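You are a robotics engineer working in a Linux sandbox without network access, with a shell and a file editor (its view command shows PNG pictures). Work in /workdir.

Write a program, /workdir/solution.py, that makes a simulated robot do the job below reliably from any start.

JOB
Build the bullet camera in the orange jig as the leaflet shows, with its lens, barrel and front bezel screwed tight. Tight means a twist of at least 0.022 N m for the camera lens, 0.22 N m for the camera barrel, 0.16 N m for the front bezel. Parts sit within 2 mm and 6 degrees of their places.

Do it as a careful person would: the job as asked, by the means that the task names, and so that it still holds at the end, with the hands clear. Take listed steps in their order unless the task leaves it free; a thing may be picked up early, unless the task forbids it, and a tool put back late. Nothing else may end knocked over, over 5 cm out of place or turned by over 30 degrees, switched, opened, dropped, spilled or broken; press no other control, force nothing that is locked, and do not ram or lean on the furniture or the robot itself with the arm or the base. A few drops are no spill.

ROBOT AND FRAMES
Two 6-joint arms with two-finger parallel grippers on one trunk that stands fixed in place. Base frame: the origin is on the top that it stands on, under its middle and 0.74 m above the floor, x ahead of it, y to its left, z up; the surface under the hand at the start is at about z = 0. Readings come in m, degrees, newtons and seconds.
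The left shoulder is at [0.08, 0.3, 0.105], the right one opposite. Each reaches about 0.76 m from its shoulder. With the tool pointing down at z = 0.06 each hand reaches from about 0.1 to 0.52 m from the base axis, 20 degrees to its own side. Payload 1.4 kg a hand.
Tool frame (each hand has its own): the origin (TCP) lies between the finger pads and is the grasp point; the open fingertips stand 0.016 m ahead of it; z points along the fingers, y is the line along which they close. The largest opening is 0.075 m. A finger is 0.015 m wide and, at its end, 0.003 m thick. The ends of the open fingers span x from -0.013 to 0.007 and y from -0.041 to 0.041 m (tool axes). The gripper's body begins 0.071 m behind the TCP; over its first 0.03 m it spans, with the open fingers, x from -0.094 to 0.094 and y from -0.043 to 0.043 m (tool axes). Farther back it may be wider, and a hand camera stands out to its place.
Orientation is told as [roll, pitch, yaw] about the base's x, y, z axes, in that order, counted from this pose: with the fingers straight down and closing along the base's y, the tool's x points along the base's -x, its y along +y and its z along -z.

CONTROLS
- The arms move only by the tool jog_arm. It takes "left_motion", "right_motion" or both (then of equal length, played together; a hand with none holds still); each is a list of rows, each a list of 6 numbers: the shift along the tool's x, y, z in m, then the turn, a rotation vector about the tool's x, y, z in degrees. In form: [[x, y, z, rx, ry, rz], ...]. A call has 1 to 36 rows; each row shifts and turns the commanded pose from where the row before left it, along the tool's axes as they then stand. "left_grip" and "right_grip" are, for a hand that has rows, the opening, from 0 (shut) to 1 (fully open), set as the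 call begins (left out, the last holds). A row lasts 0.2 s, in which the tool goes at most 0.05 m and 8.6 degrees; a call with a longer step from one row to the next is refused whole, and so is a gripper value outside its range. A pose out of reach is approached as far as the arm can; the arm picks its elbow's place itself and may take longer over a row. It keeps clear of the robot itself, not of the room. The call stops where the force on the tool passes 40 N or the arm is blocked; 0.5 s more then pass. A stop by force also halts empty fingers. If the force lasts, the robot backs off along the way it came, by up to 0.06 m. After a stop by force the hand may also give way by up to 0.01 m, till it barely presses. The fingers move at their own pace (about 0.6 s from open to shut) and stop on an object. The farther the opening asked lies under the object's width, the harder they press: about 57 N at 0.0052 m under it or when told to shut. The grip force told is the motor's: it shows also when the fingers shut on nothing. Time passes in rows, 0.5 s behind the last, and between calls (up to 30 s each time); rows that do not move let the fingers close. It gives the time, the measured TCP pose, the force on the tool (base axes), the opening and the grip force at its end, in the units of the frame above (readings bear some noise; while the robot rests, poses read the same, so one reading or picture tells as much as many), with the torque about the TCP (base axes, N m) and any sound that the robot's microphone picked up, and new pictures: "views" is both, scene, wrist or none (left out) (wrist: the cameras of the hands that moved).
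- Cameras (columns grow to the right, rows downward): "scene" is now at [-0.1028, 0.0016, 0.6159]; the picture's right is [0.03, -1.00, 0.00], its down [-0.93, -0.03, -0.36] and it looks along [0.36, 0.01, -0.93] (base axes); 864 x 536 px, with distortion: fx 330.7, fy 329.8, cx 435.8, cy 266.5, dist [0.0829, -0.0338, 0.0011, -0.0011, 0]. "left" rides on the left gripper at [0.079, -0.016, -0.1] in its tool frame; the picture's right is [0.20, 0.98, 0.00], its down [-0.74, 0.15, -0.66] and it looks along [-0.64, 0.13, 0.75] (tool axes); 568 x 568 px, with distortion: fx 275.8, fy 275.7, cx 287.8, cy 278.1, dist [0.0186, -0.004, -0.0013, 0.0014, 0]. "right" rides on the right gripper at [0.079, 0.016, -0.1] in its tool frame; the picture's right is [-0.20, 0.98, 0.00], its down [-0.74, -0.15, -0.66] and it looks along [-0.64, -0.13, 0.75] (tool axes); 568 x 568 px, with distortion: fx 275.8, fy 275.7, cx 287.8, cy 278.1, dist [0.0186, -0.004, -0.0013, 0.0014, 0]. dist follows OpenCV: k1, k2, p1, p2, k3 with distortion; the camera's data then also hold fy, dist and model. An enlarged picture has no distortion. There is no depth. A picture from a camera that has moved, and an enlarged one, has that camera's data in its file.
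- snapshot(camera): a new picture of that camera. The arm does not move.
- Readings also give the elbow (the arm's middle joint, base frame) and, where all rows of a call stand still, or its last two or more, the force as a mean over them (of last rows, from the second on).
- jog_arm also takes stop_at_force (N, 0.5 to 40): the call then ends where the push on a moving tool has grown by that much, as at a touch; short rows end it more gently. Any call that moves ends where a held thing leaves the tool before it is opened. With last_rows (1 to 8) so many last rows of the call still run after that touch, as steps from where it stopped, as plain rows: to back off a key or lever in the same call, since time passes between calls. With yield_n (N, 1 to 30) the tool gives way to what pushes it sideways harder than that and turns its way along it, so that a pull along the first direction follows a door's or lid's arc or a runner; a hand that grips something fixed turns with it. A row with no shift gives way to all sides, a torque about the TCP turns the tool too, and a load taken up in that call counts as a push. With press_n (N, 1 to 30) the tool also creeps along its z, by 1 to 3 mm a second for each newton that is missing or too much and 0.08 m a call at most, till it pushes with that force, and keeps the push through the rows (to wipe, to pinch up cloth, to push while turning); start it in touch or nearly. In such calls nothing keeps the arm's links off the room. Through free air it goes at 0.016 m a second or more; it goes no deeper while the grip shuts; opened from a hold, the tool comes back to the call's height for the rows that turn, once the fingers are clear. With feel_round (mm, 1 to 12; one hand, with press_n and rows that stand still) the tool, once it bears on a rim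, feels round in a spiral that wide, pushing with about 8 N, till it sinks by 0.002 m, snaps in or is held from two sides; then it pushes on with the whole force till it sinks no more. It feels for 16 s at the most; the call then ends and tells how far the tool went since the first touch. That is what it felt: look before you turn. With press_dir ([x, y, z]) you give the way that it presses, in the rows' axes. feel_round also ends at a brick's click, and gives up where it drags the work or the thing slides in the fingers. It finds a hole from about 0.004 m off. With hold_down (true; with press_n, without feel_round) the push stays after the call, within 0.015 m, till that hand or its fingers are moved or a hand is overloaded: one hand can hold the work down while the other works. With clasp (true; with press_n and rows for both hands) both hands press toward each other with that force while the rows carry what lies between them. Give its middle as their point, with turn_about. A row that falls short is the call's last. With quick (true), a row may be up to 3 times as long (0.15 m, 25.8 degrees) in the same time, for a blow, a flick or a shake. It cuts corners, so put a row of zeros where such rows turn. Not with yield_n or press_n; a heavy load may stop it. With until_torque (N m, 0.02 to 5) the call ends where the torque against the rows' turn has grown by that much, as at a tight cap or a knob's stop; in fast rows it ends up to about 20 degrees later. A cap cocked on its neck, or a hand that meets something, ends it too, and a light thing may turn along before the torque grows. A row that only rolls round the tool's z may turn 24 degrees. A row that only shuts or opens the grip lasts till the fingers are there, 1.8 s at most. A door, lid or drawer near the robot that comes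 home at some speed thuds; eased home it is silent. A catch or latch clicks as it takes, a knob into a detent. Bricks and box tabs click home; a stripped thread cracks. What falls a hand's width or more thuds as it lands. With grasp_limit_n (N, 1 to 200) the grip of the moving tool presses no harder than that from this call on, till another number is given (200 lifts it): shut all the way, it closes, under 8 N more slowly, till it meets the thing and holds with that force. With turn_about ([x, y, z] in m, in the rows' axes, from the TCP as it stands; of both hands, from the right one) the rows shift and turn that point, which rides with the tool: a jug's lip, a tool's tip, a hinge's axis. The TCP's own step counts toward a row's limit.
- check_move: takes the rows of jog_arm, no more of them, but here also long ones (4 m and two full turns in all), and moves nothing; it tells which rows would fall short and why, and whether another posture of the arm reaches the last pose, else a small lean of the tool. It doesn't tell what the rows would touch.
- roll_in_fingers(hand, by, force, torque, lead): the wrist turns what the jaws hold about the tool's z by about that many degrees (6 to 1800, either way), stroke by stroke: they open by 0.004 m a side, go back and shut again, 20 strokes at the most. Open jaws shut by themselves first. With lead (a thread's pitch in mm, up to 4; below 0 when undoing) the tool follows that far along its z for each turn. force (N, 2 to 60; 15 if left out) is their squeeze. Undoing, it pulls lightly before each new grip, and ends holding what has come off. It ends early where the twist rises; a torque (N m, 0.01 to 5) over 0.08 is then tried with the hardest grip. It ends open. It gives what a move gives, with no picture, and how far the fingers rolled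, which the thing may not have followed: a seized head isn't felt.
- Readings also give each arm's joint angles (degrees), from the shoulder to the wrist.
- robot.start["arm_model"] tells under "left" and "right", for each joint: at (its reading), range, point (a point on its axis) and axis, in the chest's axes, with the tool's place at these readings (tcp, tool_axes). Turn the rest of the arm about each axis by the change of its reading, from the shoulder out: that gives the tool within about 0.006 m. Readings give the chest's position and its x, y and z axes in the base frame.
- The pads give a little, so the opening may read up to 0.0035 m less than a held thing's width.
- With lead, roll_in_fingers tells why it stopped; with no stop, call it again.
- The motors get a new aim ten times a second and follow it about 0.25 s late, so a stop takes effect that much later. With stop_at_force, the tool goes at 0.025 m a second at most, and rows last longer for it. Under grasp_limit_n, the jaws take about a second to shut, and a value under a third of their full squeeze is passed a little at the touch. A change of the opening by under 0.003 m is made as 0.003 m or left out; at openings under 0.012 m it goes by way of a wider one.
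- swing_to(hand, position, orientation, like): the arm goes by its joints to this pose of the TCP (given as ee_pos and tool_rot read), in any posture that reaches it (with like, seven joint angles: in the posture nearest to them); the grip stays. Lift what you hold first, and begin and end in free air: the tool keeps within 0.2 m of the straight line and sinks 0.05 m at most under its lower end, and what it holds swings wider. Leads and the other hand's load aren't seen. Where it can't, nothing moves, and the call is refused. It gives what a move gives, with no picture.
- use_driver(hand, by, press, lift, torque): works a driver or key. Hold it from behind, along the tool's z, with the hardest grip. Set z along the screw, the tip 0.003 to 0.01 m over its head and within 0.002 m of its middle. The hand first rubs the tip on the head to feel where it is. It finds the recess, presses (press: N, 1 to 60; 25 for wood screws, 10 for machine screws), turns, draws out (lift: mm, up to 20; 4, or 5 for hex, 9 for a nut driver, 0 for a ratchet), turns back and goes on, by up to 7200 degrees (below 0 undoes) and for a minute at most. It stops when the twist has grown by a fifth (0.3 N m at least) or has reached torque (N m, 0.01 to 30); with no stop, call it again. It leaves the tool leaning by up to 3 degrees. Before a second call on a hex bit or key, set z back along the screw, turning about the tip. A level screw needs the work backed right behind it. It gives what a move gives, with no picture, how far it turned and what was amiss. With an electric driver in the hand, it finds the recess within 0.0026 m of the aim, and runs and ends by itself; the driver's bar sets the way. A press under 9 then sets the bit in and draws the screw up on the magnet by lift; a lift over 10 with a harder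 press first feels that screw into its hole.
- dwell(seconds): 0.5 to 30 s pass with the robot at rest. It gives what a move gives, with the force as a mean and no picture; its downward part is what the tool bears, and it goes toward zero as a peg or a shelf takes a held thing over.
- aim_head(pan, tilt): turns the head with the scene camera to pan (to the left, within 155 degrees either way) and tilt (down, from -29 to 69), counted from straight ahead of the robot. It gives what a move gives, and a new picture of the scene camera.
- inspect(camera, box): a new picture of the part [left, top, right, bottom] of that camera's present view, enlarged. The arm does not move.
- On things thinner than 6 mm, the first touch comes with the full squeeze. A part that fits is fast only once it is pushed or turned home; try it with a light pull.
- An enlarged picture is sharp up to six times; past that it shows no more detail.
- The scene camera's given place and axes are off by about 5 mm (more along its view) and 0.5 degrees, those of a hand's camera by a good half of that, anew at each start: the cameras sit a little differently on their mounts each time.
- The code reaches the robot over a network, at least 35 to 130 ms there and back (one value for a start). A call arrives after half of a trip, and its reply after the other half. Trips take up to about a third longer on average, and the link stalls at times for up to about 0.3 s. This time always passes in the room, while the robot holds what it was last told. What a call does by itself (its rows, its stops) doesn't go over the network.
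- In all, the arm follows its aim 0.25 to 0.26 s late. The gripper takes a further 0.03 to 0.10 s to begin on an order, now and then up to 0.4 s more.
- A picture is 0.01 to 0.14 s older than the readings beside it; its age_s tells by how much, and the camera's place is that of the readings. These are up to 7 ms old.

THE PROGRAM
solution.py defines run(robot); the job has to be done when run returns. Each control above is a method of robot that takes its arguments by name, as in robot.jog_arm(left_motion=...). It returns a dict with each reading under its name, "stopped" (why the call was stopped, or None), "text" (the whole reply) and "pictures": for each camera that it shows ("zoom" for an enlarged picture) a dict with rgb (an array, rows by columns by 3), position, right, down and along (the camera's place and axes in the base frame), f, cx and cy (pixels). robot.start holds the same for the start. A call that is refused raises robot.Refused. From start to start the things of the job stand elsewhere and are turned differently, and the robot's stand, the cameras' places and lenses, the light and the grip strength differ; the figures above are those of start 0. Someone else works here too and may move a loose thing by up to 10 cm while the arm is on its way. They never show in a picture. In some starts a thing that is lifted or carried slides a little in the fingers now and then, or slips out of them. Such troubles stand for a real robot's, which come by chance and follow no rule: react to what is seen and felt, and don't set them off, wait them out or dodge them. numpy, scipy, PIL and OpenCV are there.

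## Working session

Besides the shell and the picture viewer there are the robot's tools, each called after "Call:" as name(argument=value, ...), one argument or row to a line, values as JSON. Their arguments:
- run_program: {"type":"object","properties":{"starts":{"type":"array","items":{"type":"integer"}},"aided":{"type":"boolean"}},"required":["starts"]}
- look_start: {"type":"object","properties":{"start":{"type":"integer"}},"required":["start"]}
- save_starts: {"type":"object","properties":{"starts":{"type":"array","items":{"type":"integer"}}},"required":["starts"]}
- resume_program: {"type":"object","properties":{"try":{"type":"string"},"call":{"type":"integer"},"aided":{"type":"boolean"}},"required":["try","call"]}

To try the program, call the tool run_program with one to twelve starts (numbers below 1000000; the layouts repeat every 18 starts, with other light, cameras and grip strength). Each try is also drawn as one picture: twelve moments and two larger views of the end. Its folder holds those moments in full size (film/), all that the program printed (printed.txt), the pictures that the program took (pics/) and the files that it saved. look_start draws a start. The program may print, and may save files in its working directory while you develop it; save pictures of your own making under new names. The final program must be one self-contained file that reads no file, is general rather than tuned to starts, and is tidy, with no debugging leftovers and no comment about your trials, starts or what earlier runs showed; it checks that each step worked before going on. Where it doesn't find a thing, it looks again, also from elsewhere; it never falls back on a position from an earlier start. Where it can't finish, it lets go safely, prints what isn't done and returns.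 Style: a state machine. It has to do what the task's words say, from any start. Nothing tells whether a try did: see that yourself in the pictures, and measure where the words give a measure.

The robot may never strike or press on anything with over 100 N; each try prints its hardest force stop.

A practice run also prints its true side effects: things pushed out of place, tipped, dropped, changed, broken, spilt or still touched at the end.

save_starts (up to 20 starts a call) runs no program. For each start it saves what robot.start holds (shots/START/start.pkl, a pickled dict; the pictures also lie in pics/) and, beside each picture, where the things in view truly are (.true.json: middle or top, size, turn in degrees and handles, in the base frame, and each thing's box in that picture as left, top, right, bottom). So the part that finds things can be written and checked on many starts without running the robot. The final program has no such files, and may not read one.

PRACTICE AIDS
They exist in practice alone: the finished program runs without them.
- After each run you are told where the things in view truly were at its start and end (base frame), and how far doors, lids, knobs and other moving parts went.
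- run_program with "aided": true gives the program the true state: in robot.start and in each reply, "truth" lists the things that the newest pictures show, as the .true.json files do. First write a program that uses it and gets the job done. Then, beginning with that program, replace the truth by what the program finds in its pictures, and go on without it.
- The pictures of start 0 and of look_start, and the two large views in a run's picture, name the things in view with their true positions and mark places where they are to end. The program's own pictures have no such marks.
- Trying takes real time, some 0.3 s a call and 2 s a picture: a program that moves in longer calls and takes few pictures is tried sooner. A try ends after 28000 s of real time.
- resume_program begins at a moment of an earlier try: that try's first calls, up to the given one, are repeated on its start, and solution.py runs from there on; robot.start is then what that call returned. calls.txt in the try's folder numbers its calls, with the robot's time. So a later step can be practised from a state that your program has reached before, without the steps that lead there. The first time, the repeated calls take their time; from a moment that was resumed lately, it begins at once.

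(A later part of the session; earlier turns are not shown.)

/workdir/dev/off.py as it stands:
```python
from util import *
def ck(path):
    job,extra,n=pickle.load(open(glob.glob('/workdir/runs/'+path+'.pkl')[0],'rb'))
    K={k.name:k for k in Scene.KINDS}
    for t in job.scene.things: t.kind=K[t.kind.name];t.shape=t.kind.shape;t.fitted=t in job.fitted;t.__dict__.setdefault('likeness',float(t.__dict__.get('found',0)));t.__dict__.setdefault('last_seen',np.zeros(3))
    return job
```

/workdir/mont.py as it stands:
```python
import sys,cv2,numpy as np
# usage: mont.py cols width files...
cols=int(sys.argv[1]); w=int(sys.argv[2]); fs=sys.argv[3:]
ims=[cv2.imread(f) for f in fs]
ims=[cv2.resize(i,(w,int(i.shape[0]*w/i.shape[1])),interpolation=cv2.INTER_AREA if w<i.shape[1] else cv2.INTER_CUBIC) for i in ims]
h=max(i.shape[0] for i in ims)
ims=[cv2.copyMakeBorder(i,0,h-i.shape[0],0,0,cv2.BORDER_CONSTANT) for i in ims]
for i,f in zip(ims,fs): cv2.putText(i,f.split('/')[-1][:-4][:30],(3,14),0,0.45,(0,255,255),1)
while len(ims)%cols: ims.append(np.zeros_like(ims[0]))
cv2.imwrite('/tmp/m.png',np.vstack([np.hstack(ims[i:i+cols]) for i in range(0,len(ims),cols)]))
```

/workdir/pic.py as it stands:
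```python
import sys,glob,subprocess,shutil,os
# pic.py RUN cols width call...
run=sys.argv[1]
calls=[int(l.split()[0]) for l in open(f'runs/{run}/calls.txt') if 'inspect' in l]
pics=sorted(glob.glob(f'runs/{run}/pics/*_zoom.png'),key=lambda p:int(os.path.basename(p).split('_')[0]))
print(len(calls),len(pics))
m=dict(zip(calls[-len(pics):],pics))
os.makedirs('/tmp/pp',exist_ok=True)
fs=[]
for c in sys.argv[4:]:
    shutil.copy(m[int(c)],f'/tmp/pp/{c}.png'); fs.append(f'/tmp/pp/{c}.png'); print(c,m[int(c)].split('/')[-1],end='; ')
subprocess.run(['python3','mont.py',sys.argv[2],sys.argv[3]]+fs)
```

Call:
run_program(
  starts=[110,117,118,119,120,121,122,123,124,125,126],
)

```text
start 110: the program ran to its end; ended at 1409 s after 840 calls; force stops 0; side effects: none; picture: runs/061_start110/film.png
truly, at the start (base frame, m): tail cap middle [0.417, -0.119, 0.039], turned 138.0 degrees; sealing ring middle [0.314, 0.253, 0.018], turned -105.0 degrees; power board middle [0.21, 0.19, 0.021], turned -105.0 degrees; sensor board middle [0.296, 0.049, 0.025], turned -22.0 degrees; diode ring middle [0.291, 0.168, 0.019], turned -105.0 degrees; lens hood middle [0.215, -0.324, 0.009], turned 140.0 degrees; brass spacer middle [0.459, 0.001, 0.006], turned 59.0 degrees; nylon spacer middle [0.455, -0.265, 0.007], turned 15.0 degrees; brass spacer middle [0.134, -0.118, 0.006], turned -22.0 degrees; nylon spacer middle [0.482, 0.056, 0.007], turned -96.0 degrees; camera lens middle [0.123, -0.184, 0.015], turned -74.0 degrees; camera barrel middle [0.381, -0.234, 0.033], turned 88.0 degrees; front bezel middle [0.385, -0.002, 0.007], turned 19.0 degrees; ribbed parts board middle [0.262, 0.221, 0.008], turned -105.0 degrees; output plug middle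 [0.31, 0.442, 0.019], turned -90.0 degrees; peg board middle [0.278, -0.16, 0.008], turned -90.0 degrees
truly, at the end (base frame, m): tail cap middle [0.278, 0.03, 0.049], turned -92.0 degrees; sealing ring middle [0.278, 0.029, 0.035], turned -43.0 degrees; nylon spacer middle [0.279, 0.046, 0.071], turned 109.0 degrees; camera barrel middle [0.278, 0.03, 0.069], turned 123.0 degrees; front bezel middle [0.278, 0.03, 0.102], turned 3.0 degrees; pink fuse middle [0.246, 0.568, 0.017], turned -90.0 degrees; red fuse middle [0.246, 0.526, 0.017], turned -90.0 degrees; purple fuse middle [0.246, 0.484, 0.017], turned -90.0 degrees; output plug middle [0.31, 0.568, 0.019], turned -90.0 degrees; fuse stand middle [0.278, 0.505, 0.008], turned -90.0 degrees; output plug middle [0.31, 0.526, 0.019], turned -90.0 degrees; power unit chassis middle [0.313, 0.75, 0.011], turned -90.0 degrees; orange fuse middle [0.246, 0.442, 0.017], turned -90.0 degrees; output plug middle [0.31, 0.484, 0.019], turned -90.0 degrees; output plug middle [0.31, 0.442, 0.019], turned -90.0 degrees; blue relay middle [0.398, 0.54, 0.018], turned -82.0 degrees
The sensor board was set aside.
The tail cap is in place.
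The sealing ring is in place.
The power board is in place.
The brass spacer is in place.
The brass spacer is in place.
The sensor board is in place.
The camera lens is tight.
The nylon spacer is in place.
The nylon spacer is in place.
Setback: the diode ring lies otherwise than it seemed to.
The diode ring is in place.
Setback: the lens hood lies otherwise than it seemed to.
The lens hood is in place.
The camera barrel is tight.
The front bezel is tight.
The camera is built.

start 117: the program ran to its end; ended at 1893 s after 1069 calls; force stops 1, the hardest at 42 N; side effects: none; picture: runs/061_start117/film.png
truly, at the start (base frame, m): tail cap middle [0.418, -0.055, 0.039], turned -114.0 degrees; sealing ring middle [0.366, 0.364, 0.018], turned -97.0 degrees; power board middle [0.271, 0.287, 0.021], turned -97.0 degrees; sensor board middle [0.383, 0.163, 0.007], turned -80.0 degrees; diode ring middle [0.355, 0.277, 0.019], turned -97.0 degrees; lens hood middle [0.404, -0.222, 0.009], turned -36.0 degrees; brass spacer middle [0.182, -0.181, 0.006], turned 80.0 degrees; nylon spacer middle [0.354, 0.089, 0.007], turned -67.0 degrees; brass spacer middle [0.215, 0.015, 0.006], turned 120.0 degrees; nylon spacer middle [0.353, -0.322, 0.007], turned -69.0 degrees; camera lens middle [0.364, -0.128, 0.015], turned -55.0 degrees; camera barrel middle [0.51, -0.156, 0.033], turned 63.0 degrees; front bezel middle [0.418, 0.078, 0.007], turned 102.0 degrees; ribbed parts board middle [0.318, 0.326, 0.008], turned -97.0 degrees; leaflet middle [0.599, 0.153, 0.133], turned -88.0 degrees; peg board middle [0.278, -0.11, 0.008], turned -90.0 degrees
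truly, at the end (base frame, m): tail cap middle [0.278, 0.08, 0.049], turned -92.0 degrees; sealing ring middle [0.278, 0.079, 0.035], turned 129.0 degrees; sensor board middle [0.278, 0.079, 0.069], turned -93.0 degrees; diode ring middle [0.278, 0.08, 0.081], turned 88.0 degrees; nylon spacer middle [0.279, 0.097, 0.071], turned 35.0 degrees; camera barrel middle [0.278, 0.08, 0.069], turned 83.0 degrees; front bezel middle [0.278, 0.08, 0.102], turned 57.0 degrees; pink fuse middle [0.246, 0.618, 0.017], turned -90.0 degrees; red fuse middle [0.246, 0.576, 0.017], turned -90.0 degrees; purple fuse middle [0.246, 0.534, 0.017], turned -90.0 degrees; output plug middle [0.31, 0.618, 0.019], turned -90.0 degrees; fuse stand middle [0.278, 0.555, 0.008], turned -90.0 degrees; orange fuse middle [0.246, 0.492, 0.017], turned -90.0 degrees; output plug middle [0.31, 0.576, 0.019], turned -90.0 degrees; output plug middle [0.31, 0.534, 0.019], turned -90.0 degrees; output plug middle [0.31, 0.492, 0.019], turned -90.0 degrees
The tail cap is in place.
The sealing ring is in place.
The power board is in place.
The brass spacer is in place.
The brass spacer is in place.
Setback: the left arm was stopped: out of reach.
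The sensor board was set aside.
Setback: the right arm was stopped: out of reach.
The sensor board was set aside.
Setback: the left hand met something.
Setback: the left hand met something.
The sensor board was set aside.
Setback: the left hand met something.
Setback: the left hand met something.
The sensor board was set aside.
The sensor board is in place.
The camera lens is tight.
The nylon spacer is in place.
The nylon spacer is in place.
The diode ring is in place.
The lens hood is in place.
The camera barrel is tight.
The front bezel is tight.
The camera is built.

start 118: the program ran to its end; ended at 1365 s after 801 calls; force stops 0; side effects: none; picture: runs/061_start118/film.png
truly, at the start (base frame, m): tail cap middle [0.389, -0.106, 0.039], turned -26.0 degrees; sealing ring middle [0.296, 0.307, 0.018], turned -96.0 degrees; power board middle [0.204, 0.228, 0.021], turned -96.0 degrees; sensor board middle [0.375, 0.039, 0.007], turned -68.0 degrees; diode ring middle [0.287, 0.219, 0.019], turned -96.0 degrees; lens hood middle [0.207, 0.08, 0.009], turned 81.0 degrees; brass spacer middle [0.111, -0.101, 0.006], turned 99.0 degrees; nylon spacer middle [0.214, 0.018, 0.007], turned -37.0 degrees; brass spacer middle [0.14, 0.084, 0.006], turned -100.0 degrees; nylon spacer middle [0.457, -0.108, 0.007], turned 22.0 degrees; camera lens middle [0.241, -0.179, 0.024], turned 87.0 degrees; camera barrel middle [0.407, -0.207, 0.033], turned 78.0 degrees; front bezel middle [0.413, 0.163, 0.007], turned -17.0 degrees; ribbed parts board middle [0.25, 0.268, 0.008], turned -96.0 degrees; leaflet middle [0.581, 0.139, 0.133], turned -88.0 degrees; peg board middle [0.268, -0.13, 0.008], turned -93.0 degrees
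truly, at the end (base frame, m): tail cap middle [0.278, 0.08, 0.049], turned 88.0 degrees; sealing ring middle [0.278, 0.08, 0.035], turned 138.0 degrees; camera barrel middle [0.278, 0.08, 0.069], turned 114.0 degrees; front bezel middle [0.278, 0.08, 0.102], turned -59.0 degrees; pink fuse middle [0.246, 0.618, 0.017], turned -90.0 degrees; red fuse middle [0.246, 0.576, 0.017], turned -90.0 degrees; purple fuse middle [0.246, 0.534, 0.017], turned -90.0 degrees; fuse stand middle [0.278, 0.555, 0.008], turned -90.0 degrees; output plug middle [0.31, 0.618, 0.019], turned -90.0 degrees; orange fuse middle [0.246, 0.492, 0.017], turned -90.0 degrees; output plug middle [0.31, 0.576, 0.019], turned -90.0 degrees; output plug middle [0.31, 0.534, 0.019], turned -90.0 degrees; output plug middle [0.31, 0.492, 0.019], turned -90.0 degrees; power unit chassis middle [0.313, 0.8, 0.011], turned -90.0 degrees; blue relay middle [0.398, 0.59, 0.018], turned -82.0 degrees; ribbed parts board middle [0.25, 0.268, 0.008], turned -96.0 degrees
The tail cap is in place.
The sealing ring is in place.
The power board is in place.
The brass spacer is in place.
The brass spacer is in place.
The sensor board is in place.
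The camera lens is tight.
The nylon spacer is in place.
The nylon spacer is in place.
The diode ring is in place.
The lens hood is in place.
The camera barrel is tight.
The front bezel is tight.
The camera is built.

start 119: the program ran to its end; ended at 1425 s after 834 calls; force stops 0; side effects: none; picture: runs/061_start119/film.png
truly, at the start (base frame, m): tail cap middle [0.469, -0.063, 0.039], turned 174.0 degrees; sealing ring middle [0.391, 0.357, 0.018], turned -100.0 degrees; power board middle [0.294, 0.285, 0.021], turned -100.0 degrees; sensor board middle [0.176, 0.066, 0.007], turned 101.0 degrees; diode ring middle [0.377, 0.271, 0.019], turned -100.0 degrees; lens hood middle [0.341, 0.034, 0.009], turned 17.0 degrees; brass spacer middle [0.418, -0.125, 0.006], turned 31.0 degrees; nylon spacer middle [0.111, -0.113, 0.007], turned -95.0 degrees; brass spacer middle [0.488, 0.097, 0.006], turned 136.0 degrees; nylon spacer middle [0.352, 0.171, 0.007], turned 96.0 degrees; camera lens middle [0.222, -0.131, 0.024], turned 87.0 degrees; camera barrel middle [0.386, -0.226, 0.033], turned 61.0 degrees; front bezel middle [0.354, -0.039, 0.007], turned 38.0 degrees; ribbed parts board middle [0.343, 0.321, 0.008], turned -100.0 degrees; peg board middle [0.248, -0.082, 0.008], turned -93.0 degrees; purple fuse middle [0.246, 0.534, 0.017], turned -90.0 degrees
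truly, at the end (base frame, m): tail cap middle [0.278, 0.08, 0.049], turned -92.0 degrees; sealing ring middle [0.278, 0.079, 0.035], turned 136.0 degrees; power board middle [0.278, 0.08, 0.054], turned -93.0 degrees; diode ring middle [0.278, 0.08, 0.081], turned 89.0 degrees; brass spacer middle [0.279, 0.097, 0.057], turned -9.0 degrees; nylon spacer middle [0.277, 0.063, 0.071], turned 28.0 degrees; camera barrel middle [0.278, 0.08, 0.069], turned 79.0 degrees; front bezel middle [0.278, 0.08, 0.102], turned 13.0 degrees; pink fuse middle [0.246, 0.618, 0.017], turned -90.0 degrees; red fuse middle [0.246, 0.576, 0.017], turned -90.0 degrees; purple fuse middle [0.246, 0.534, 0.017], turned -90.0 degrees; output plug middle [0.31, 0.618, 0.019], turned -90.0 degrees; fuse stand middle [0.278, 0.555, 0.008], turned -90.0 degrees; orange fuse middle [0.246, 0.492, 0.017], turned -90.0 degrees; output plug middle [0.31, 0.576, 0.019], turned -90.0 degrees; output plug middle [0.31, 0.534, 0.019], turned -90.0 degrees
The tail cap is in place.
The sealing ring is in place.
The power board is in place.
The brass spacer is in place.
The brass spacer is in place.
The sensor board is in place.
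The camera lens is tight.
Setback: the nylon spacer is not seen where it was.
Setback: the nylon spacer lies otherwise than it seemed to.
The nylon spacer is in place.
The nylon spacer is in place.
The diode ring is in place.
The lens hood is in place.
The camera barrel is tight.
The front bezel is tight.
The camera is built.

start 120: the program ran to its end; ended at 2639 s after 2229 calls; force stops 0; side effects: none; picture: runs/061_start120/film.png
truly, at the start (base frame, m): tail cap middle [0.371, -0.224, 0.039], turned -65.0 degrees; sealing ring middle [0.398, 0.278, 0.018], turned -109.0 degrees; power board middle [0.29, 0.221, 0.021], turned -109.0 degrees; sensor board middle [0.427, 0.073, 0.021], turned 75.0 degrees; diode ring middle [0.369, 0.194, 0.019], turned -109.0 degrees; lens hood middle [0.402, -0.012, 0.009], turned -19.0 degrees; brass spacer middle [0.452, -0.202, 0.006], turned 0.0 degrees; nylon spacer middle [0.479, 0.087, 0.007], turned -33.0 degrees; brass spacer middle [0.105, 0.032, 0.006], turned 148.0 degrees; nylon spacer middle [0.37, -0.05, 0.007], turned 24.0 degrees; camera lens middle [0.243, -0.187, 0.024], turned 94.0 degrees; camera barrel middle [0.433, -0.109, 0.033], turned -156.0 degrees; front bezel middle [0.412, 0.09, 0.007], turned 108.0 degrees; ribbed parts board middle [0.344, 0.25, 0.008], turned -109.0 degrees; output plug middle [0.31, 0.442, 0.019], turned -90.0 degrees; peg board middle [0.263, -0.135, 0.008], turned -86.0 degrees
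truly, at the end (base frame, m): tail cap middle [0.278, 0.03, 0.049], turned -92.0 degrees; sealing ring middle [0.278, 0.03, 0.035], turned 134.0 degrees; power board middle [0.278, 0.03, 0.054], turned -93.0 degrees; sensor board middle [0.278, 0.03, 0.071], turned 87.0 degrees; diode ring middle [0.369, 0.194, 0.019], turned -109.0 degrees; lens hood middle [0.402, -0.012, 0.009], turned -19.0 degrees; nylon spacer middle [0.278, 0.047, 0.071], turned 165.0 degrees; brass spacer middle [0.278, 0.013, 0.072], turned 147.0 degrees; camera lens middle [0.278, 0.031, 0.086], turned 142.0 degrees; camera barrel middle [0.467, -0.02, 0.033], turned -167.0 degrees; front bezel middle [0.412, 0.09, 0.007], turned 108.0 degrees; pink fuse middle [0.246, 0.568, 0.017], turned -90.0 degrees; red fuse middle [0.246, 0.526, 0.017], turned -90.0 degrees; purple fuse middle [0.246, 0.484, 0.017], turned -90.0 degrees; output plug middle [0.31, 0.568, 0.019], turned -90.0 degrees; fuse stand middle [0.278, 0.505, 0.008], turned -90.0 degrees
The tail cap is in place.
The sealing ring is in place.
The power board is in place.
The brass spacer is in place.
Setback: the brass spacer does not sit in its place.
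The brass spacer is in place.
The sensor board is in place.
The camera lens is tight.
Setback: the nylon spacer is not seen where it was.
The nylon spacer is in place.
Setback: the nylon spacer is not seen where it was.
Setback: the nylon spacer is not seen where it was.
Setback: the nylon spacer is not seen where it was.
Setback: the nylon spacer does not sit in its place.
Setback: the nylon spacer is not seen where it was.
Setback: the nylon spacer is not seen where it was.
Setback: the nylon spacer is not seen where it was.
Setback: the nylon spacer is not seen where it was.
Setback: the nylon spacer was not found.
Setback: the nylon spacer is not seen where it was.
Setback: the nylon spacer is not seen where it was.
Setback: the nylon spacer is not seen where it was.
Setback: the nylon spacer lies otherwise than it seemed to.
Setback: the nylon spacer is not seen where it was.
Setback: the nylon spacer lies otherwise than it seemed to.
Setback: the nylon spacer lies otherwise than it seemed to.
Setback: there is no way to take the nylon spacer.
Setback: there is no way to take the nylon spacer.
Setback: there is no way to take the nylon spacer.
Not done: nylon spacer, diode ring, lens hood, camera barrel, front bezel.

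start 121: the program ran to its end; ended at 1399 s after 817 calls; force stops 0; side effects: none; picture: runs/061_start121/film.png
truly, at the start (base frame, m): tail cap middle [0.172, 0.071, 0.039], turned 177.0 degrees; sealing ring middle [0.41, 0.233, 0.018], turned -91.0 degrees; power board middle [0.324, 0.147, 0.021], turned -91.0 degrees; sensor board middle [0.393, 0.059, 0.007], turned 98.0 degrees; diode ring middle [0.408, 0.145, 0.019], turned -91.0 degrees; lens hood middle [0.342, -0.01, 0.009], turned -118.0 degrees; brass spacer middle [0.55, -0.307, 0.006], turned -164.0 degrees; nylon spacer middle [0.4, -0.167, 0.007], turned 18.0 degrees; brass spacer middle [0.366, -0.142, 0.006], turned -79.0 degrees; nylon spacer middle [0.338, 0.065, 0.007], turned 17.0 degrees; camera lens middle [0.187, -0.189, 0.011], turned -170.0 degrees; camera barrel middle [0.415, -0.309, 0.033], turned 107.0 degrees; front bezel middle [0.318, -0.211, 0.007], turned -70.0 degrees; ribbed parts board middle [0.367, 0.19, 0.008], turned -91.0 degrees; output plug middle [0.31, 0.392, 0.019], turned -90.0 degrees; output plug middle [0.31, 0.434, 0.019], turned -90.0 degrees
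truly, at the end (base frame, m): tail cap middle [0.278, -0.02, 0.049], turned 88.0 degrees; sealing ring middle [0.279, -0.019, 0.035], turned -47.0 degrees; power board middle [0.278, -0.02, 0.054], turned -92.0 degrees; sensor board middle [0.278, -0.02, 0.069], turned 88.0 degrees; diode ring middle [0.278, -0.02, 0.081], turned -92.0 degrees; camera barrel middle [0.278, -0.02, 0.069], turned 156.0 degrees; front bezel middle [0.278, -0.02, 0.102], turned -43.0 degrees; pink fuse middle [0.246, 0.518, 0.017], turned -90.0 degrees; power unit chassis middle [0.313, 0.7, 0.011], turned -90.0 degrees; red fuse middle [0.246, 0.476, 0.017], turned -90.0 degrees; output plug middle [0.31, 0.518, 0.019], turned -90.0 degrees; purple fuse middle [0.246, 0.434, 0.017], turned -90.0 degrees; output plug middle [0.31, 0.476, 0.019], turned -90.0 degrees; fuse stand middle [0.278, 0.455, 0.008], turned -90.0 degrees; output plug middle [0.31, 0.434, 0.019], turned -90.0 degrees; orange fuse middle [0.246, 0.392, 0.017], turned -90.0 degrees
The tail cap is in place.
The sealing ring is in place.
The power board is in place.
The brass spacer is in place.
The brass spacer is in place.
The sensor board is in place.
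The camera lens was set aside.
The camera lens is tight.
The nylon spacer is in place.
The nylon spacer is in place.
The diode ring is in place.
The lens hood is in place.
The camera barrel is tight.
The front bezel is tight.
The camera is built.

start 122: the program ran to its end; ended at 1385 s after 808 calls; force stops 0; side effects: none; picture: runs/061_start122/film.png
truly, at the start (base frame, m): tail cap middle [0.444, 0.141, 0.039], turned -126.0 degrees; sealing ring middle [0.278, 0.172, 0.018], turned -78.0 degrees; power board middle [0.214, 0.068, 0.021], turned -78.0 degrees; sensor board middle [0.308, 0.228, 0.013], turned -162.0 degrees; diode ring middle [0.297, 0.086, 0.019], turned -78.0 degrees; lens hood middle [0.194, -0.083, 0.009], turned -85.0 degrees; brass spacer middle [0.51, -0.244, 0.006], turned 45.0 degrees; nylon spacer middle [0.317, -0.101, 0.013], turned 118.0 degrees; brass spacer middle [0.131, -0.116, 0.006], turned -45.0 degrees; nylon spacer middle [0.252, -0.027, 0.013], turned 137.0 degrees; camera lens middle [0.378, -0.342, 0.015], turned -13.0 degrees; camera barrel middle [0.469, -0.317, 0.033], turned 114.0 degrees; front bezel middle [0.403, -0.202, 0.007], turned -132.0 degrees; output plug middle [0.31, 0.342, 0.019], turned -90.0 degrees; output plug middle [0.31, 0.384, 0.019], turned -90.0 degrees; peg board middle [0.278, -0.26, 0.008], turned -90.0 degrees
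truly, at the end (base frame, m): tail cap middle [0.278, -0.07, 0.049], turned -92.0 degrees; sealing ring middle [0.279, -0.07, 0.035], turned -49.0 degrees; sensor board middle [0.278, -0.07, 0.069], turned 87.0 degrees; camera barrel middle [0.278, -0.07, 0.069], turned 164.0 degrees; front bezel middle [0.278, -0.07, 0.102], turned -56.0 degrees; power unit chassis middle [0.313, 0.65, 0.011], turned -90.0 degrees; pink fuse middle [0.246, 0.468, 0.017], turned -90.0 degrees; red fuse middle [0.246, 0.426, 0.017], turned -90.0 degrees; output plug middle [0.31, 0.468, 0.019], turned -90.0 degrees; output plug middle [0.31, 0.426, 0.019], turned -90.0 degrees; purple fuse middle [0.246, 0.384, 0.017], turned -90.0 degrees; fuse stand middle [0.278, 0.405, 0.008], turned -90.0 degrees; output plug middle [0.31, 0.384, 0.019], turned -90.0 degrees; orange fuse middle [0.246, 0.342, 0.017], turned -90.0 degrees; blue relay middle [0.398, 0.44, 0.018], turned -82.0 degrees; output plug middle [0.31, 0.342, 0.019], turned -90.0 degrees
The tail cap is in place.
The sealing ring is in place.
The power board is in place.
The brass spacer is in place.
The brass spacer is in place.
The sensor board is in place.
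The camera lens is tight.
The nylon spacer is in place.
The nylon spacer is in place.
The diode ring is in place.
The lens hood is in place.
The camera barrel is tight.
The front bezel is tight.
The camera is built.

start 123: the program ran to its end; ended at 1534 s after 945 calls; force stops 0; side effects: cam diodes on the floor; cam high0 on the floor; cam high1 on the floor; cam hood on the floor; picture: runs/061_start123/film.png
truly, at the start (base frame, m): tail cap middle [0.462, -0.149, 0.039], turned 127.0 degrees; sealing ring middle [0.356, 0.188, 0.018], turned -104.0 degrees; power board middle [0.253, 0.124, 0.021], turned -104.0 degrees; sensor board middle [0.299, 0.012, 0.007], turned 10.0 degrees; diode ring middle [0.335, 0.103, 0.019], turned -104.0 degrees; lens hood middle [0.323, -0.114, 0.013], turned 77.0 degrees; brass spacer middle [0.292, -0.358, 0.006], turned -112.0 degrees; nylon spacer middle [0.359, -0.279, 0.007], turned -50.0 degrees; brass spacer middle [0.181, -0.238, 0.014], turned 143.0 degrees; nylon spacer middle [0.191, -0.132, 0.007], turned -69.0 degrees; camera lens middle [0.373, -0.223, 0.015], turned 17.0 degrees; camera barrel middle [0.458, -0.318, 0.033], turned 87.0 degrees; front bezel middle [0.431, -0.027, 0.007], turned -117.0 degrees; output plug middle [0.31, 0.342, 0.019], turned -90.0 degrees; output plug middle [0.31, 0.384, 0.019], turned -90.0 degrees; blue relay middle [0.398, 0.44, 0.018], turned -82.0 degrees
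truly, at the end (base frame, m): tail cap middle [0.497, -0.503, 0.022], turned -162.0 degrees; sealing ring middle [0.492, -0.492, 0.027], turned 177.0 degrees; sensor board middle [0.507, -0.524, 0.01], turned 9.0 degrees; nylon spacer middle [0.633, -0.712, -0.735], turned -15.0 degrees; camera barrel middle [0.458, -0.318, 0.033], turned 87.0 degrees; front bezel middle [0.431, -0.027, 0.007], turned -117.0 degrees; power unit chassis middle [0.313, 0.65, 0.011], turned -90.0 degrees; pink fuse middle [0.247, 0.467, 0.017], turned -90.0 degrees; red fuse middle [0.247, 0.425, 0.017], turned -90.0 degrees; output plug middle [0.311, 0.467, 0.019], turned -90.0 degrees; purple fuse middle [0.247, 0.383, 0.017], turned -90.0 degrees; output plug middle [0.311, 0.425, 0.019], turned -90.0 degrees; fuse stand middle [0.28, 0.404, 0.008], turned -90.0 degrees; output plug middle [0.311, 0.383, 0.019], turned -90.0 degrees; orange fuse middle [0.247, 0.341, 0.017], turned -90.0 degrees; blue relay middle [0.398, 0.44, 0.018], turned -82.0 degrees
The tail cap is in place.
The sealing ring is in place.
The power board is in place.
The brass spacer is in place.
The brass spacer is in place.
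The sensor board is in place.
The camera lens is tight.
Setback: the nylon spacer is not seen where it was.
The nylon spacer is in place.
The nylon spacer is in place.
Setback: the diode ring lies otherwise than it seemed to.
The diode ring is in place.
Setback: the lens hood does not sit in its place.
Setback: the lens hood lies otherwise than it seemed to.
Setback: the lens hood lies otherwise than it seemed to.
Setback: the lens hood lies otherwise than it seemed to.
Setback: the lens hood is not seen where it was.
Setback: the lens hood lies otherwise than it seemed to.
Setback: there is no way to take the lens hood.
Setback: the lens hood lies otherwise than it seemed to.
Setback: the fingers missed the lens hood.
Setback: the lens hood lies otherwise than it seemed to.
Setback: the lens hood is not seen where it was.
Setback: the lens hood is not seen where it was.
Setback: the lens hood is not seen where it was.
Setback: the lens hood lies otherwise than it seemed to.
Setback: the lens hood lies otherwise than it seemed to.
Setback: the lens hood lies otherwise than it seemed to.
Setback: the lens hood lies otherwise than it seemed to.
Setback: the lens hood is not seen where it was.
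Setback: there is no way to take the lens hood.
Not done: lens hood, camera barrel, front bezel.

start 124: the program ran to its end; ended at 1346 s after 777 calls; force stops 0; side effects: none; picture: runs/061_start124/film.png
truly, at the start (base frame, m): tail cap middle [0.161, 0.076, 0.039], turned 9.0 degrees; sealing ring middle [0.445, 0.334, 0.018], turned -87.0 degrees; power board middle [0.366, 0.241, 0.021], turned -87.0 degrees; sensor board middle [0.323, 0.153, 0.01], turned 79.0 degrees; diode ring middle [0.45, 0.246, 0.019], turned -87.0 degrees; lens hood middle [0.19, -0.162, 0.009], turned 8.0 degrees; brass spacer middle [0.194, 0.018, 0.006], turned -179.0 degrees; nylon spacer middle [0.325, -0.252, 0.007], turned 104.0 degrees; brass spacer middle [0.076, 0.08, 0.006], turned -24.0 degrees; nylon spacer middle [0.356, -0.24, 0.007], turned 135.0 degrees; camera lens middle [0.329, -0.126, 0.023], turned -113.0 degrees; camera barrel middle [0.422, -0.22, 0.033], turned -129.0 degrees; front bezel middle [0.421, 0.131, 0.007], turned -154.0 degrees; ribbed parts board middle [0.406, 0.287, 0.008], turned -87.0 degrees; peg board middle [0.36, -0.064, 0.008], turned -105.0 degrees; purple fuse middle [0.246, 0.534, 0.017], turned -90.0 degrees
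truly, at the end (base frame, m): tail cap middle [0.278, 0.08, 0.049], turned 88.0 degrees; sealing ring middle [0.278, 0.08, 0.035], turned -48.0 degrees; power board middle [0.278, 0.08, 0.054], turned -92.0 degrees; sensor board middle [0.278, 0.08, 0.069], turned -92.0 degrees; diode ring middle [0.278, 0.08, 0.081], turned -92.0 degrees; camera barrel middle [0.278, 0.08, 0.069], turned -98.0 degrees; front bezel middle [0.278, 0.08, 0.102], turned 158.0 degrees; pink fuse middle [0.246, 0.618, 0.017], turned -90.0 degrees; red fuse middle [0.246, 0.576, 0.017], turned -90.0 degrees; purple fuse middle [0.246, 0.534, 0.017], turned -90.0 degrees; fuse stand middle [0.278, 0.555, 0.008], turned -90.0 degrees; output plug middle [0.31, 0.618, 0.019], turned -90.0 degrees; orange fuse middle [0.246, 0.492, 0.017], turned -90.0 degrees; output plug middle [0.31, 0.576, 0.019], turned -90.0 degrees; output plug middle [0.31, 0.534, 0.019], turned -90.0 degrees; output plug middle [0.31, 0.492, 0.019], turned -90.0 degrees
The tail cap is in place.
The sealing ring is in place.
The power board is in place.
The brass spacer is in place.
The brass spacer is in place.
The sensor board is in place.
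The camera lens is tight.
The nylon spacer is in place.
The nylon spacer is in place.
The diode ring is in place.
The lens hood is in place.
The camera barrel is tight.
The front bezel is tight.
The camera is built.

start 125: the program ran to its end; ended at 1379 s after 793 calls; force stops 0; side effects: none; picture: runs/061_start125/film.png
truly, at the start (base frame, m): tail cap middle [0.313, -0.38, 0.039], turned 88.0 degrees; sealing ring middle [0.374, 0.245, 0.018], turned -101.0 degrees; power board middle [0.275, 0.174, 0.021], turned -101.0 degrees; sensor board middle [0.22, -0.039, 0.01], turned -25.0 degrees; diode ring middle [0.358, 0.158, 0.019], turned -101.0 degrees; lens hood middle [0.151, -0.043, 0.009], turned -99.0 degrees; brass spacer middle [0.449, -0.227, 0.006], turned -1.0 degrees; nylon spacer middle [0.285, -0.185, 0.015], turned -34.0 degrees; brass spacer middle [0.309, -0.062, 0.012], turned -18.0 degrees; nylon spacer middle [0.044, -0.146, 0.007], turned -174.0 degrees; camera lens middle [0.294, -0.227, 0.024], turned 91.0 degrees; camera barrel middle [0.419, -0.29, 0.033], turned 66.0 degrees; front bezel middle [0.411, -0.022, 0.007], turned 137.0 degrees; output plug middle [0.31, 0.392, 0.019], turned -90.0 degrees; ribbed parts board middle [0.324, 0.21, 0.008], turned -101.0 degrees; peg board middle [0.316, -0.177, 0.008], turned -89.0 degrees
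truly, at the end (base frame, m): tail cap middle [0.278, -0.02, 0.049], turned 88.0 degrees; sealing ring middle [0.278, -0.02, 0.035], turned -37.0 degrees; diode ring middle [0.278, -0.02, 0.081], turned -92.0 degrees; camera barrel middle [0.278, -0.02, 0.069], turned 102.0 degrees; front bezel middle [0.278, -0.02, 0.102], turned -117.0 degrees; pink fuse middle [0.246, 0.518, 0.017], turned -90.0 degrees; power unit chassis middle [0.313, 0.7, 0.011], turned -90.0 degrees; red fuse middle [0.246, 0.476, 0.017], turned -90.0 degrees; output plug middle [0.31, 0.518, 0.019], turned -90.0 degrees; purple fuse middle [0.246, 0.434, 0.017], turned -90.0 degrees; fuse stand middle [0.278, 0.455, 0.008], turned -90.0 degrees; output plug middle [0.31, 0.476, 0.019], turned -90.0 degrees; orange fuse middle [0.246, 0.392, 0.017], turned -90.0 degrees; output plug middle [0.31, 0.434, 0.019], turned -90.0 degrees; output plug middle [0.31, 0.392, 0.019], turned -90.0 degrees; blue relay middle [0.398, 0.49, 0.018], turned -82.0 degrees
The tail cap is in place.
The sealing ring is in place.
The power board is in place.
The brass spacer is in place.
The brass spacer is in place.
The sensor board is in place.
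The camera lens is tight.
The nylon spacer is in place.
Setback: the nylon spacer lies otherwise than it seemed to.
The nylon spacer is in place.
The diode ring is in place.
The lens hood is in place.
The camera barrel is tight.
The front bezel is tight.
The camera is built.

start 126: the program ran to its end; ended at 1549 s after 853 calls; force stops 0; side effects: none; picture: runs/061_start126/film.png
truly, at the start (base frame, m): tail cap middle [0.056, -0.112, 0.039], turned -115.0 degrees; sealing ring middle [0.245, 0.192, 0.018], turned -73.0 degrees; power board middle [0.19, 0.084, 0.021], turned -73.0 degrees; sensor board middle [0.108, 0.179, 0.012], turned -83.0 degrees; diode ring middle [0.27, 0.108, 0.019], turned -73.0 degrees; lens hood middle [0.152, -0.049, 0.009], turned 90.0 degrees; brass spacer middle [0.139, -0.129, 0.006], turned 50.0 degrees; nylon spacer middle [0.434, -0.064, 0.007], turned 65.0 degrees; brass spacer middle [0.164, -0.238, 0.006], turned 5.0 degrees; nylon spacer middle [0.302, -0.019, 0.007], turned 174.0 degrees; camera lens middle [0.299, -0.363, 0.008], turned -97.0 degrees; camera barrel middle [0.378, -0.411, 0.033], turned 67.0 degrees; front bezel middle [0.376, -0.181, 0.007], turned 25.0 degrees; blue relay middle [0.348, 0.39, 0.018], turned -82.0 degrees; output plug middle [0.26, 0.292, 0.019], turned -90.0 degrees; output plug middle [0.26, 0.334, 0.019], turned -90.0 degrees
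truly, at the end (base frame, m): tail cap middle [0.228, -0.12, 0.049], turned -92.0 degrees; sealing ring middle [0.228, -0.12, 0.035], turned -78.0 degrees; camera barrel middle [0.228, -0.12, 0.069], turned 108.0 degrees; front bezel middle [0.228, -0.12, 0.102], turned 84.0 degrees; power unit chassis middle [0.263, 0.6, 0.011], turned -90.0 degrees; pink fuse middle [0.196, 0.418, 0.017], turned -90.0 degrees; output plug middle [0.26, 0.418, 0.019], turned -90.0 degrees; red fuse middle [0.196, 0.376, 0.017], turned -90.0 degrees; output plug middle [0.26, 0.376, 0.019], turned -90.0 degrees; fuse stand middle [0.228, 0.355, 0.008], turned -90.0 degrees; purple fuse middle [0.196, 0.334, 0.017], turned -90.0 degrees; output plug middle [0.26, 0.334, 0.019], turned -90.0 degrees; blue relay middle [0.348, 0.39, 0.018], turned -82.0 degrees; peg board middle [0.24, -0.295, 0.008], turned -97.0 degrees; orange fuse middle [0.196, 0.292, 0.017], turned -90.0 degrees; output plug middle [0.26, 0.292, 0.019], turned -90.0 degrees
The tail cap is in place.
The sealing ring is in place.
The power board is in place.
The brass spacer is in place.
The brass spacer is in place.
The sensor board was set aside.
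The sensor board is in place.
The camera lens was set aside.
The camera lens is tight.
The nylon spacer is in place.
The nylon spacer is in place.
The diode ring is in place.
The lens hood is in place.
The camera barrel is tight.
The front bezel is tight.
The camera is built.
```

```bash
cd /workdir; ls runs/061_start123 runs/061_start123/film; cat /tmp/r.py | head -40; head -c 600 runs/061_start123/printed.txt; cat /tmp/g1.py | head -30
```

```text
runs/061_start123:
calls.txt
film
film.png
pics
printed.txt
solution.py

runs/061_start123/film:
00_0s.png
01_45s.png
02_85s.png
03_143s.png
04_232s.png
05_323s.png
06_497s.png
07_656s.png
08_830s.png
09_1025s.png
10_1248s.png
11_1534s.png
import sys; sys.path.insert(0,'/workdir/dev')
from off import *
RUN='/workdir/runs/057_start103'
def picmap(run):
    calls=[int(l.split()[0]) for l in open(f'{run}/calls.txt') if 'inspect' in l]
    pics=sorted(glob.glob(f'{run}/pics/*_zoom.png'),key=lambda p:int(os.path.basename(p).split('_')[0]))
    return dict(zip(calls[-len(pics):],pics))
PM=picmap(RUN)
def mounts():
    s=pickle.load(open(glob.glob('/workdir/shots/103/start.pkl')[0],'rb'));M={}
    for side in 'left','right':
        T=shift(1000*np.array(s[side+'_ee_pos']))@turn(Rotation.from_euler('xyz',s[side+'_tool_rot'],degrees=True).as_rotvec())@turn(Y,np.pi)
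        M[side]=inv(T)@pose_of_picture(s['pictures'][side])
    return M
def at(j,call,side,width=None):
    d=loadpic(PM[call])
    if side=='s': return j.scene.head.camera,View(d,j.scene.head.camera.guess().pose)
    h=j.scene.hands[side=='r'];T=campose(d)@inv(M[h.side]);R=j.scene.link.readings
    R[h.side+'_ee_pos']=T[:3,3]/1e3;R[h.side+'_tool_rot']=Rotation.from_matrix((T@turn(Y,-np.pi))[:3,:3]).as_euler('xyz',degrees=True)
    if width: R[h.side+'_width']=width/1e3
    h.aim=h.read_pose;h.wobble.loosen(.3*h.WOBBLE)
    return h.camera,View(d,h.camera.guess().pose)
def P(T): return '%s t%.1f y%.1f'%(T[:3,3].round(1),tilt_of(T)/DEG,yaw_of(T)/DEG)
old=Scene._measure
def _m(s,view,shape,predict,others,*a):
    fit,noise=old(s,view,shape,predict,others,*a);g=predict()
    print('     fit s%.2f v%.2f m%.1f'%(fit.score,fit.share_seen,s.belief.surprise(g,fit.pose,noise)),(apply(fit.pose,shape.middle)-apply(g.pose,shape.middle))[0].round(1),P(view.pose@fit.pose),'SLID' if len(a)>1 else '');return fit,noise
Scene._measure=_m
M=mounts()
The tail cap is in place.
The sealing ring is in place.
The power board is in place.
The brass spacer is in place.
The brass spacer is in place.
The sensor board is in place.
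The camera lens is tight.
Setback: the nylon spacer is not seen where it was.
The nylon spacer is in place.
The nylon spacer is in place.
Setback: the diode ring lies otherwise than it seemed to.
The diode ring is in place.
Setback: the lens hood does not sit in its place.
Setback: the lens hood lies otherwise than it seemed to.
Setback: the lens hood lies otherwise than it seemed to.
Setback: the lens hood lies otherwiseimport sys; sys.path.insert(0,'/workdir/dev')
from off import *
cv2.setNumThreads(1)
def picmap(run):
    calls=[int(l.split()[0]) for l in open(f'{run}/calls.txt') if 'inspect' in l]
    pics=sorted(glob.glob(f'{run}/pics/*_zoom.png'),key=lambda p:int(os.path.basename(p).split('_')[0]))
    return dict(zip(calls[-len(pics):],pics))
N=0
for run in sys.argv[1:]:
    d='/workdir/runs/'+run;PM=picmap(d);L=open(d+'/log.txt').read().split('\n');M={}
    for i,l in enumerate(L):
        m=re.match(r'\[(\d+)\] == (insert|check)',l)
        if not m: continue
        job,name,n=pickle.load(open(d+'/ck/'+m[1]+'.pkl','rb'))
        if name!=m[2]: continue
        j=ck(run+'/ck/'+m[1]);s=j.scene
        if name=='check': j.allow_for_play()
        last=None
        for l2 in L[i+1:]:
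            if '==' in l2 or (' jog' in l2 and last): break
            q=re.match(r'\[(\d+)\]\s+see (\w) (.*?) (ok|NO) s([\d.]+) v([\d.]+) m([\d.]+) \[.*?\] \[(.*?)\]',l2)
            if not q or q[2]=='s': continue
            h=s.hands[q[2]=='r']
            if q[1]!=last:
                last=q[1];p=loadpic(PM[int(last)])
                if name=='insert': M[h.side]=inv(h.read_pose)@campose(p)
                elif h.side in M:
                    T=campose(p)@inv(M[h.side]);R=s.link.readings
                    R[h.side+'_ee_pos']=T[:3,3]/1e3;R[h.side+'_tool_rot']=Rotation.from_matrix((T@turn(Y,-np.pi))[:3,:3]).as_euler('xyz',degrees=True)
                    if h is j.hand: h.wobble.loosen(.3*h.WOBBLE)
```

View /workdir/runs/061_start123/film.png

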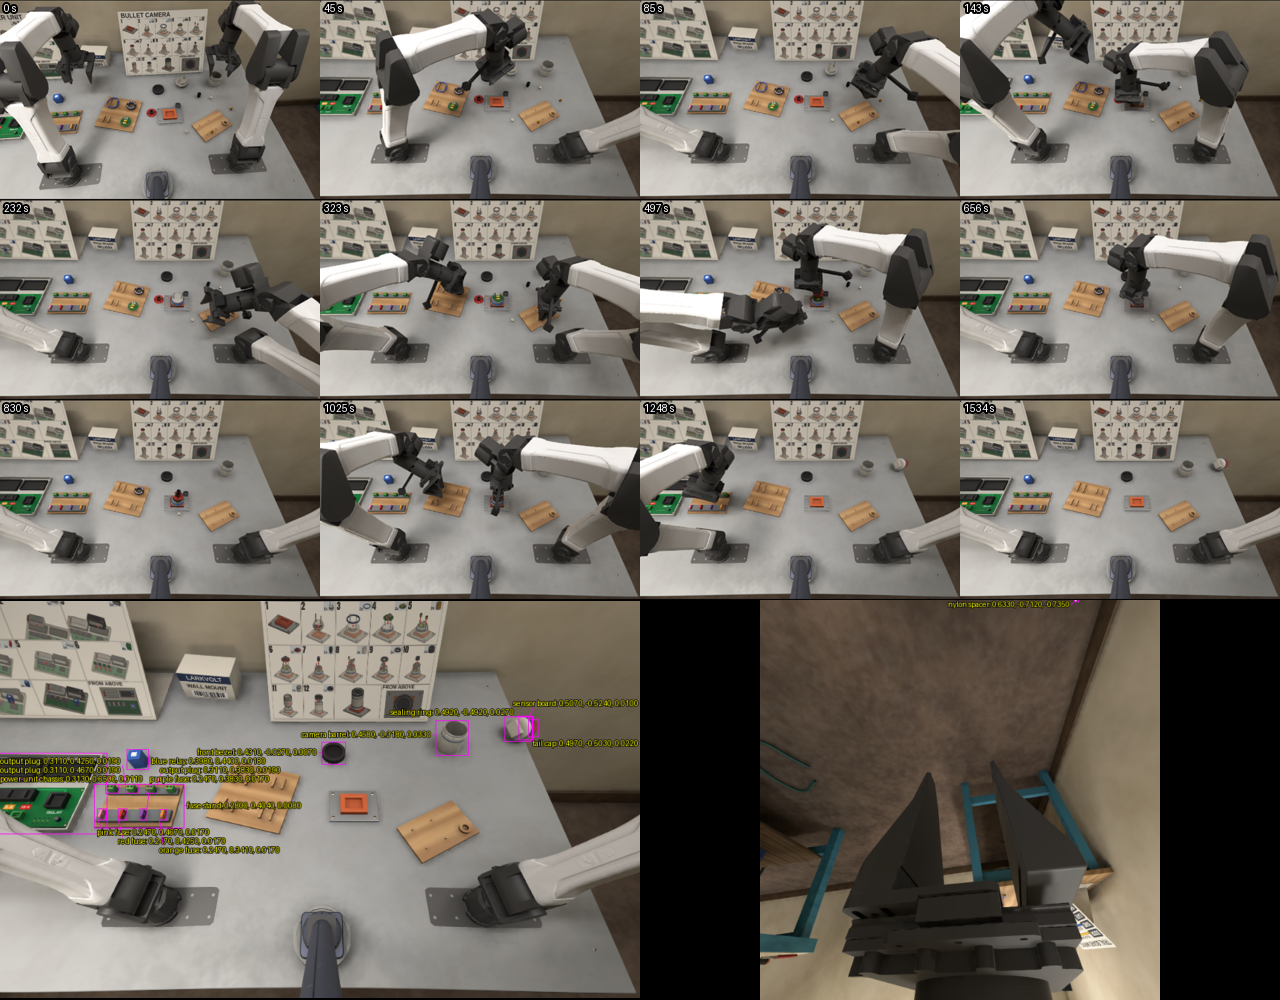

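```bash
cd /workdir; for d in runs/061_* runs/058*; do echo "$d $(date -r $d/solution.py +%H:%M) $(date -r $d/pics/$(ls $d/pics | head -8| tail -1) +%H:%M) $(date -r $d/pics/$(ls -t $d/pics | head -1) +%H:%M) $(date -r $d/film.png +%H:%M)"; done; awk '$2>985 && $2<1135' runs/061_start123/calls.txt | grep -v check_move | awk '{printf "%s:%s%s ", $1,int($2),substr($4,1,1)}'; echo; c=$(awk '$2>1005 && $2<1135 && /inspect/{print $1}' runs/061_start123/calls.txt | head -24); python3 pic.py 061_start123 8 225 $c >/dev/null
```

```text
runs/061_start110 05:36 00:00 00:00 00:00
runs/061_start117 05:36 00:00 00:00 00:00
runs/061_start118 05:35 00:00 00:00 00:00
runs/061_start119 05:37 00:00 00:00 00:00
runs/061_start120 05:37 00:00 00:00 00:00
runs/061_start121 05:35 00:00 00:00 00:00
runs/061_start122 05:36 00:00 00:00 00:00
runs/061_start123 05:36 00:00 00:00 00:00
runs/061_start124 05:36 00:00 00:00 00:00
runs/061_start125 05:35 00:00 00:00 00:00
runs/061_start126 05:35 00:00 00:00 00:00
runs/058_start103 03:23 00:00 00:00 00:00
589:986j 591:991j 592:992j 593:992i 595:994j 596:994i 597:995j 598:996j 599:998j 600:999j 601:1000j 602:1001j 603:1002j 604:1003j 605:1005j 606:1007j 607:1007i 609:1010j 610:1010i 611:1011j 613:1019j 614:1019i 615:1019i 616:1021j 617:1021i 618:1023j 619:1024j 620:1025j 621:1025i 622:1026i 623:1027j 624:1028j 625:1030j 626:1031j 627:1033j 628:1033i 629:1034i 631:1041j 633:1046j 634:1046i 635:1046i 637:1052j 638:1053j 639:1054j 641:1066j 642:1067j 643:1067i 644:1067i 645:1067i 646:1069j 647:1070j 649:1106j 650:1107j 651:1107i 652:1107i 653:1108i 655:1113j 656:1114j 657:1118j 659:1123j 660:1124j 661:1124i 662:1124i 663:1124i 664:1125i 665:1125i 667:1131j 668:1132j 
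```

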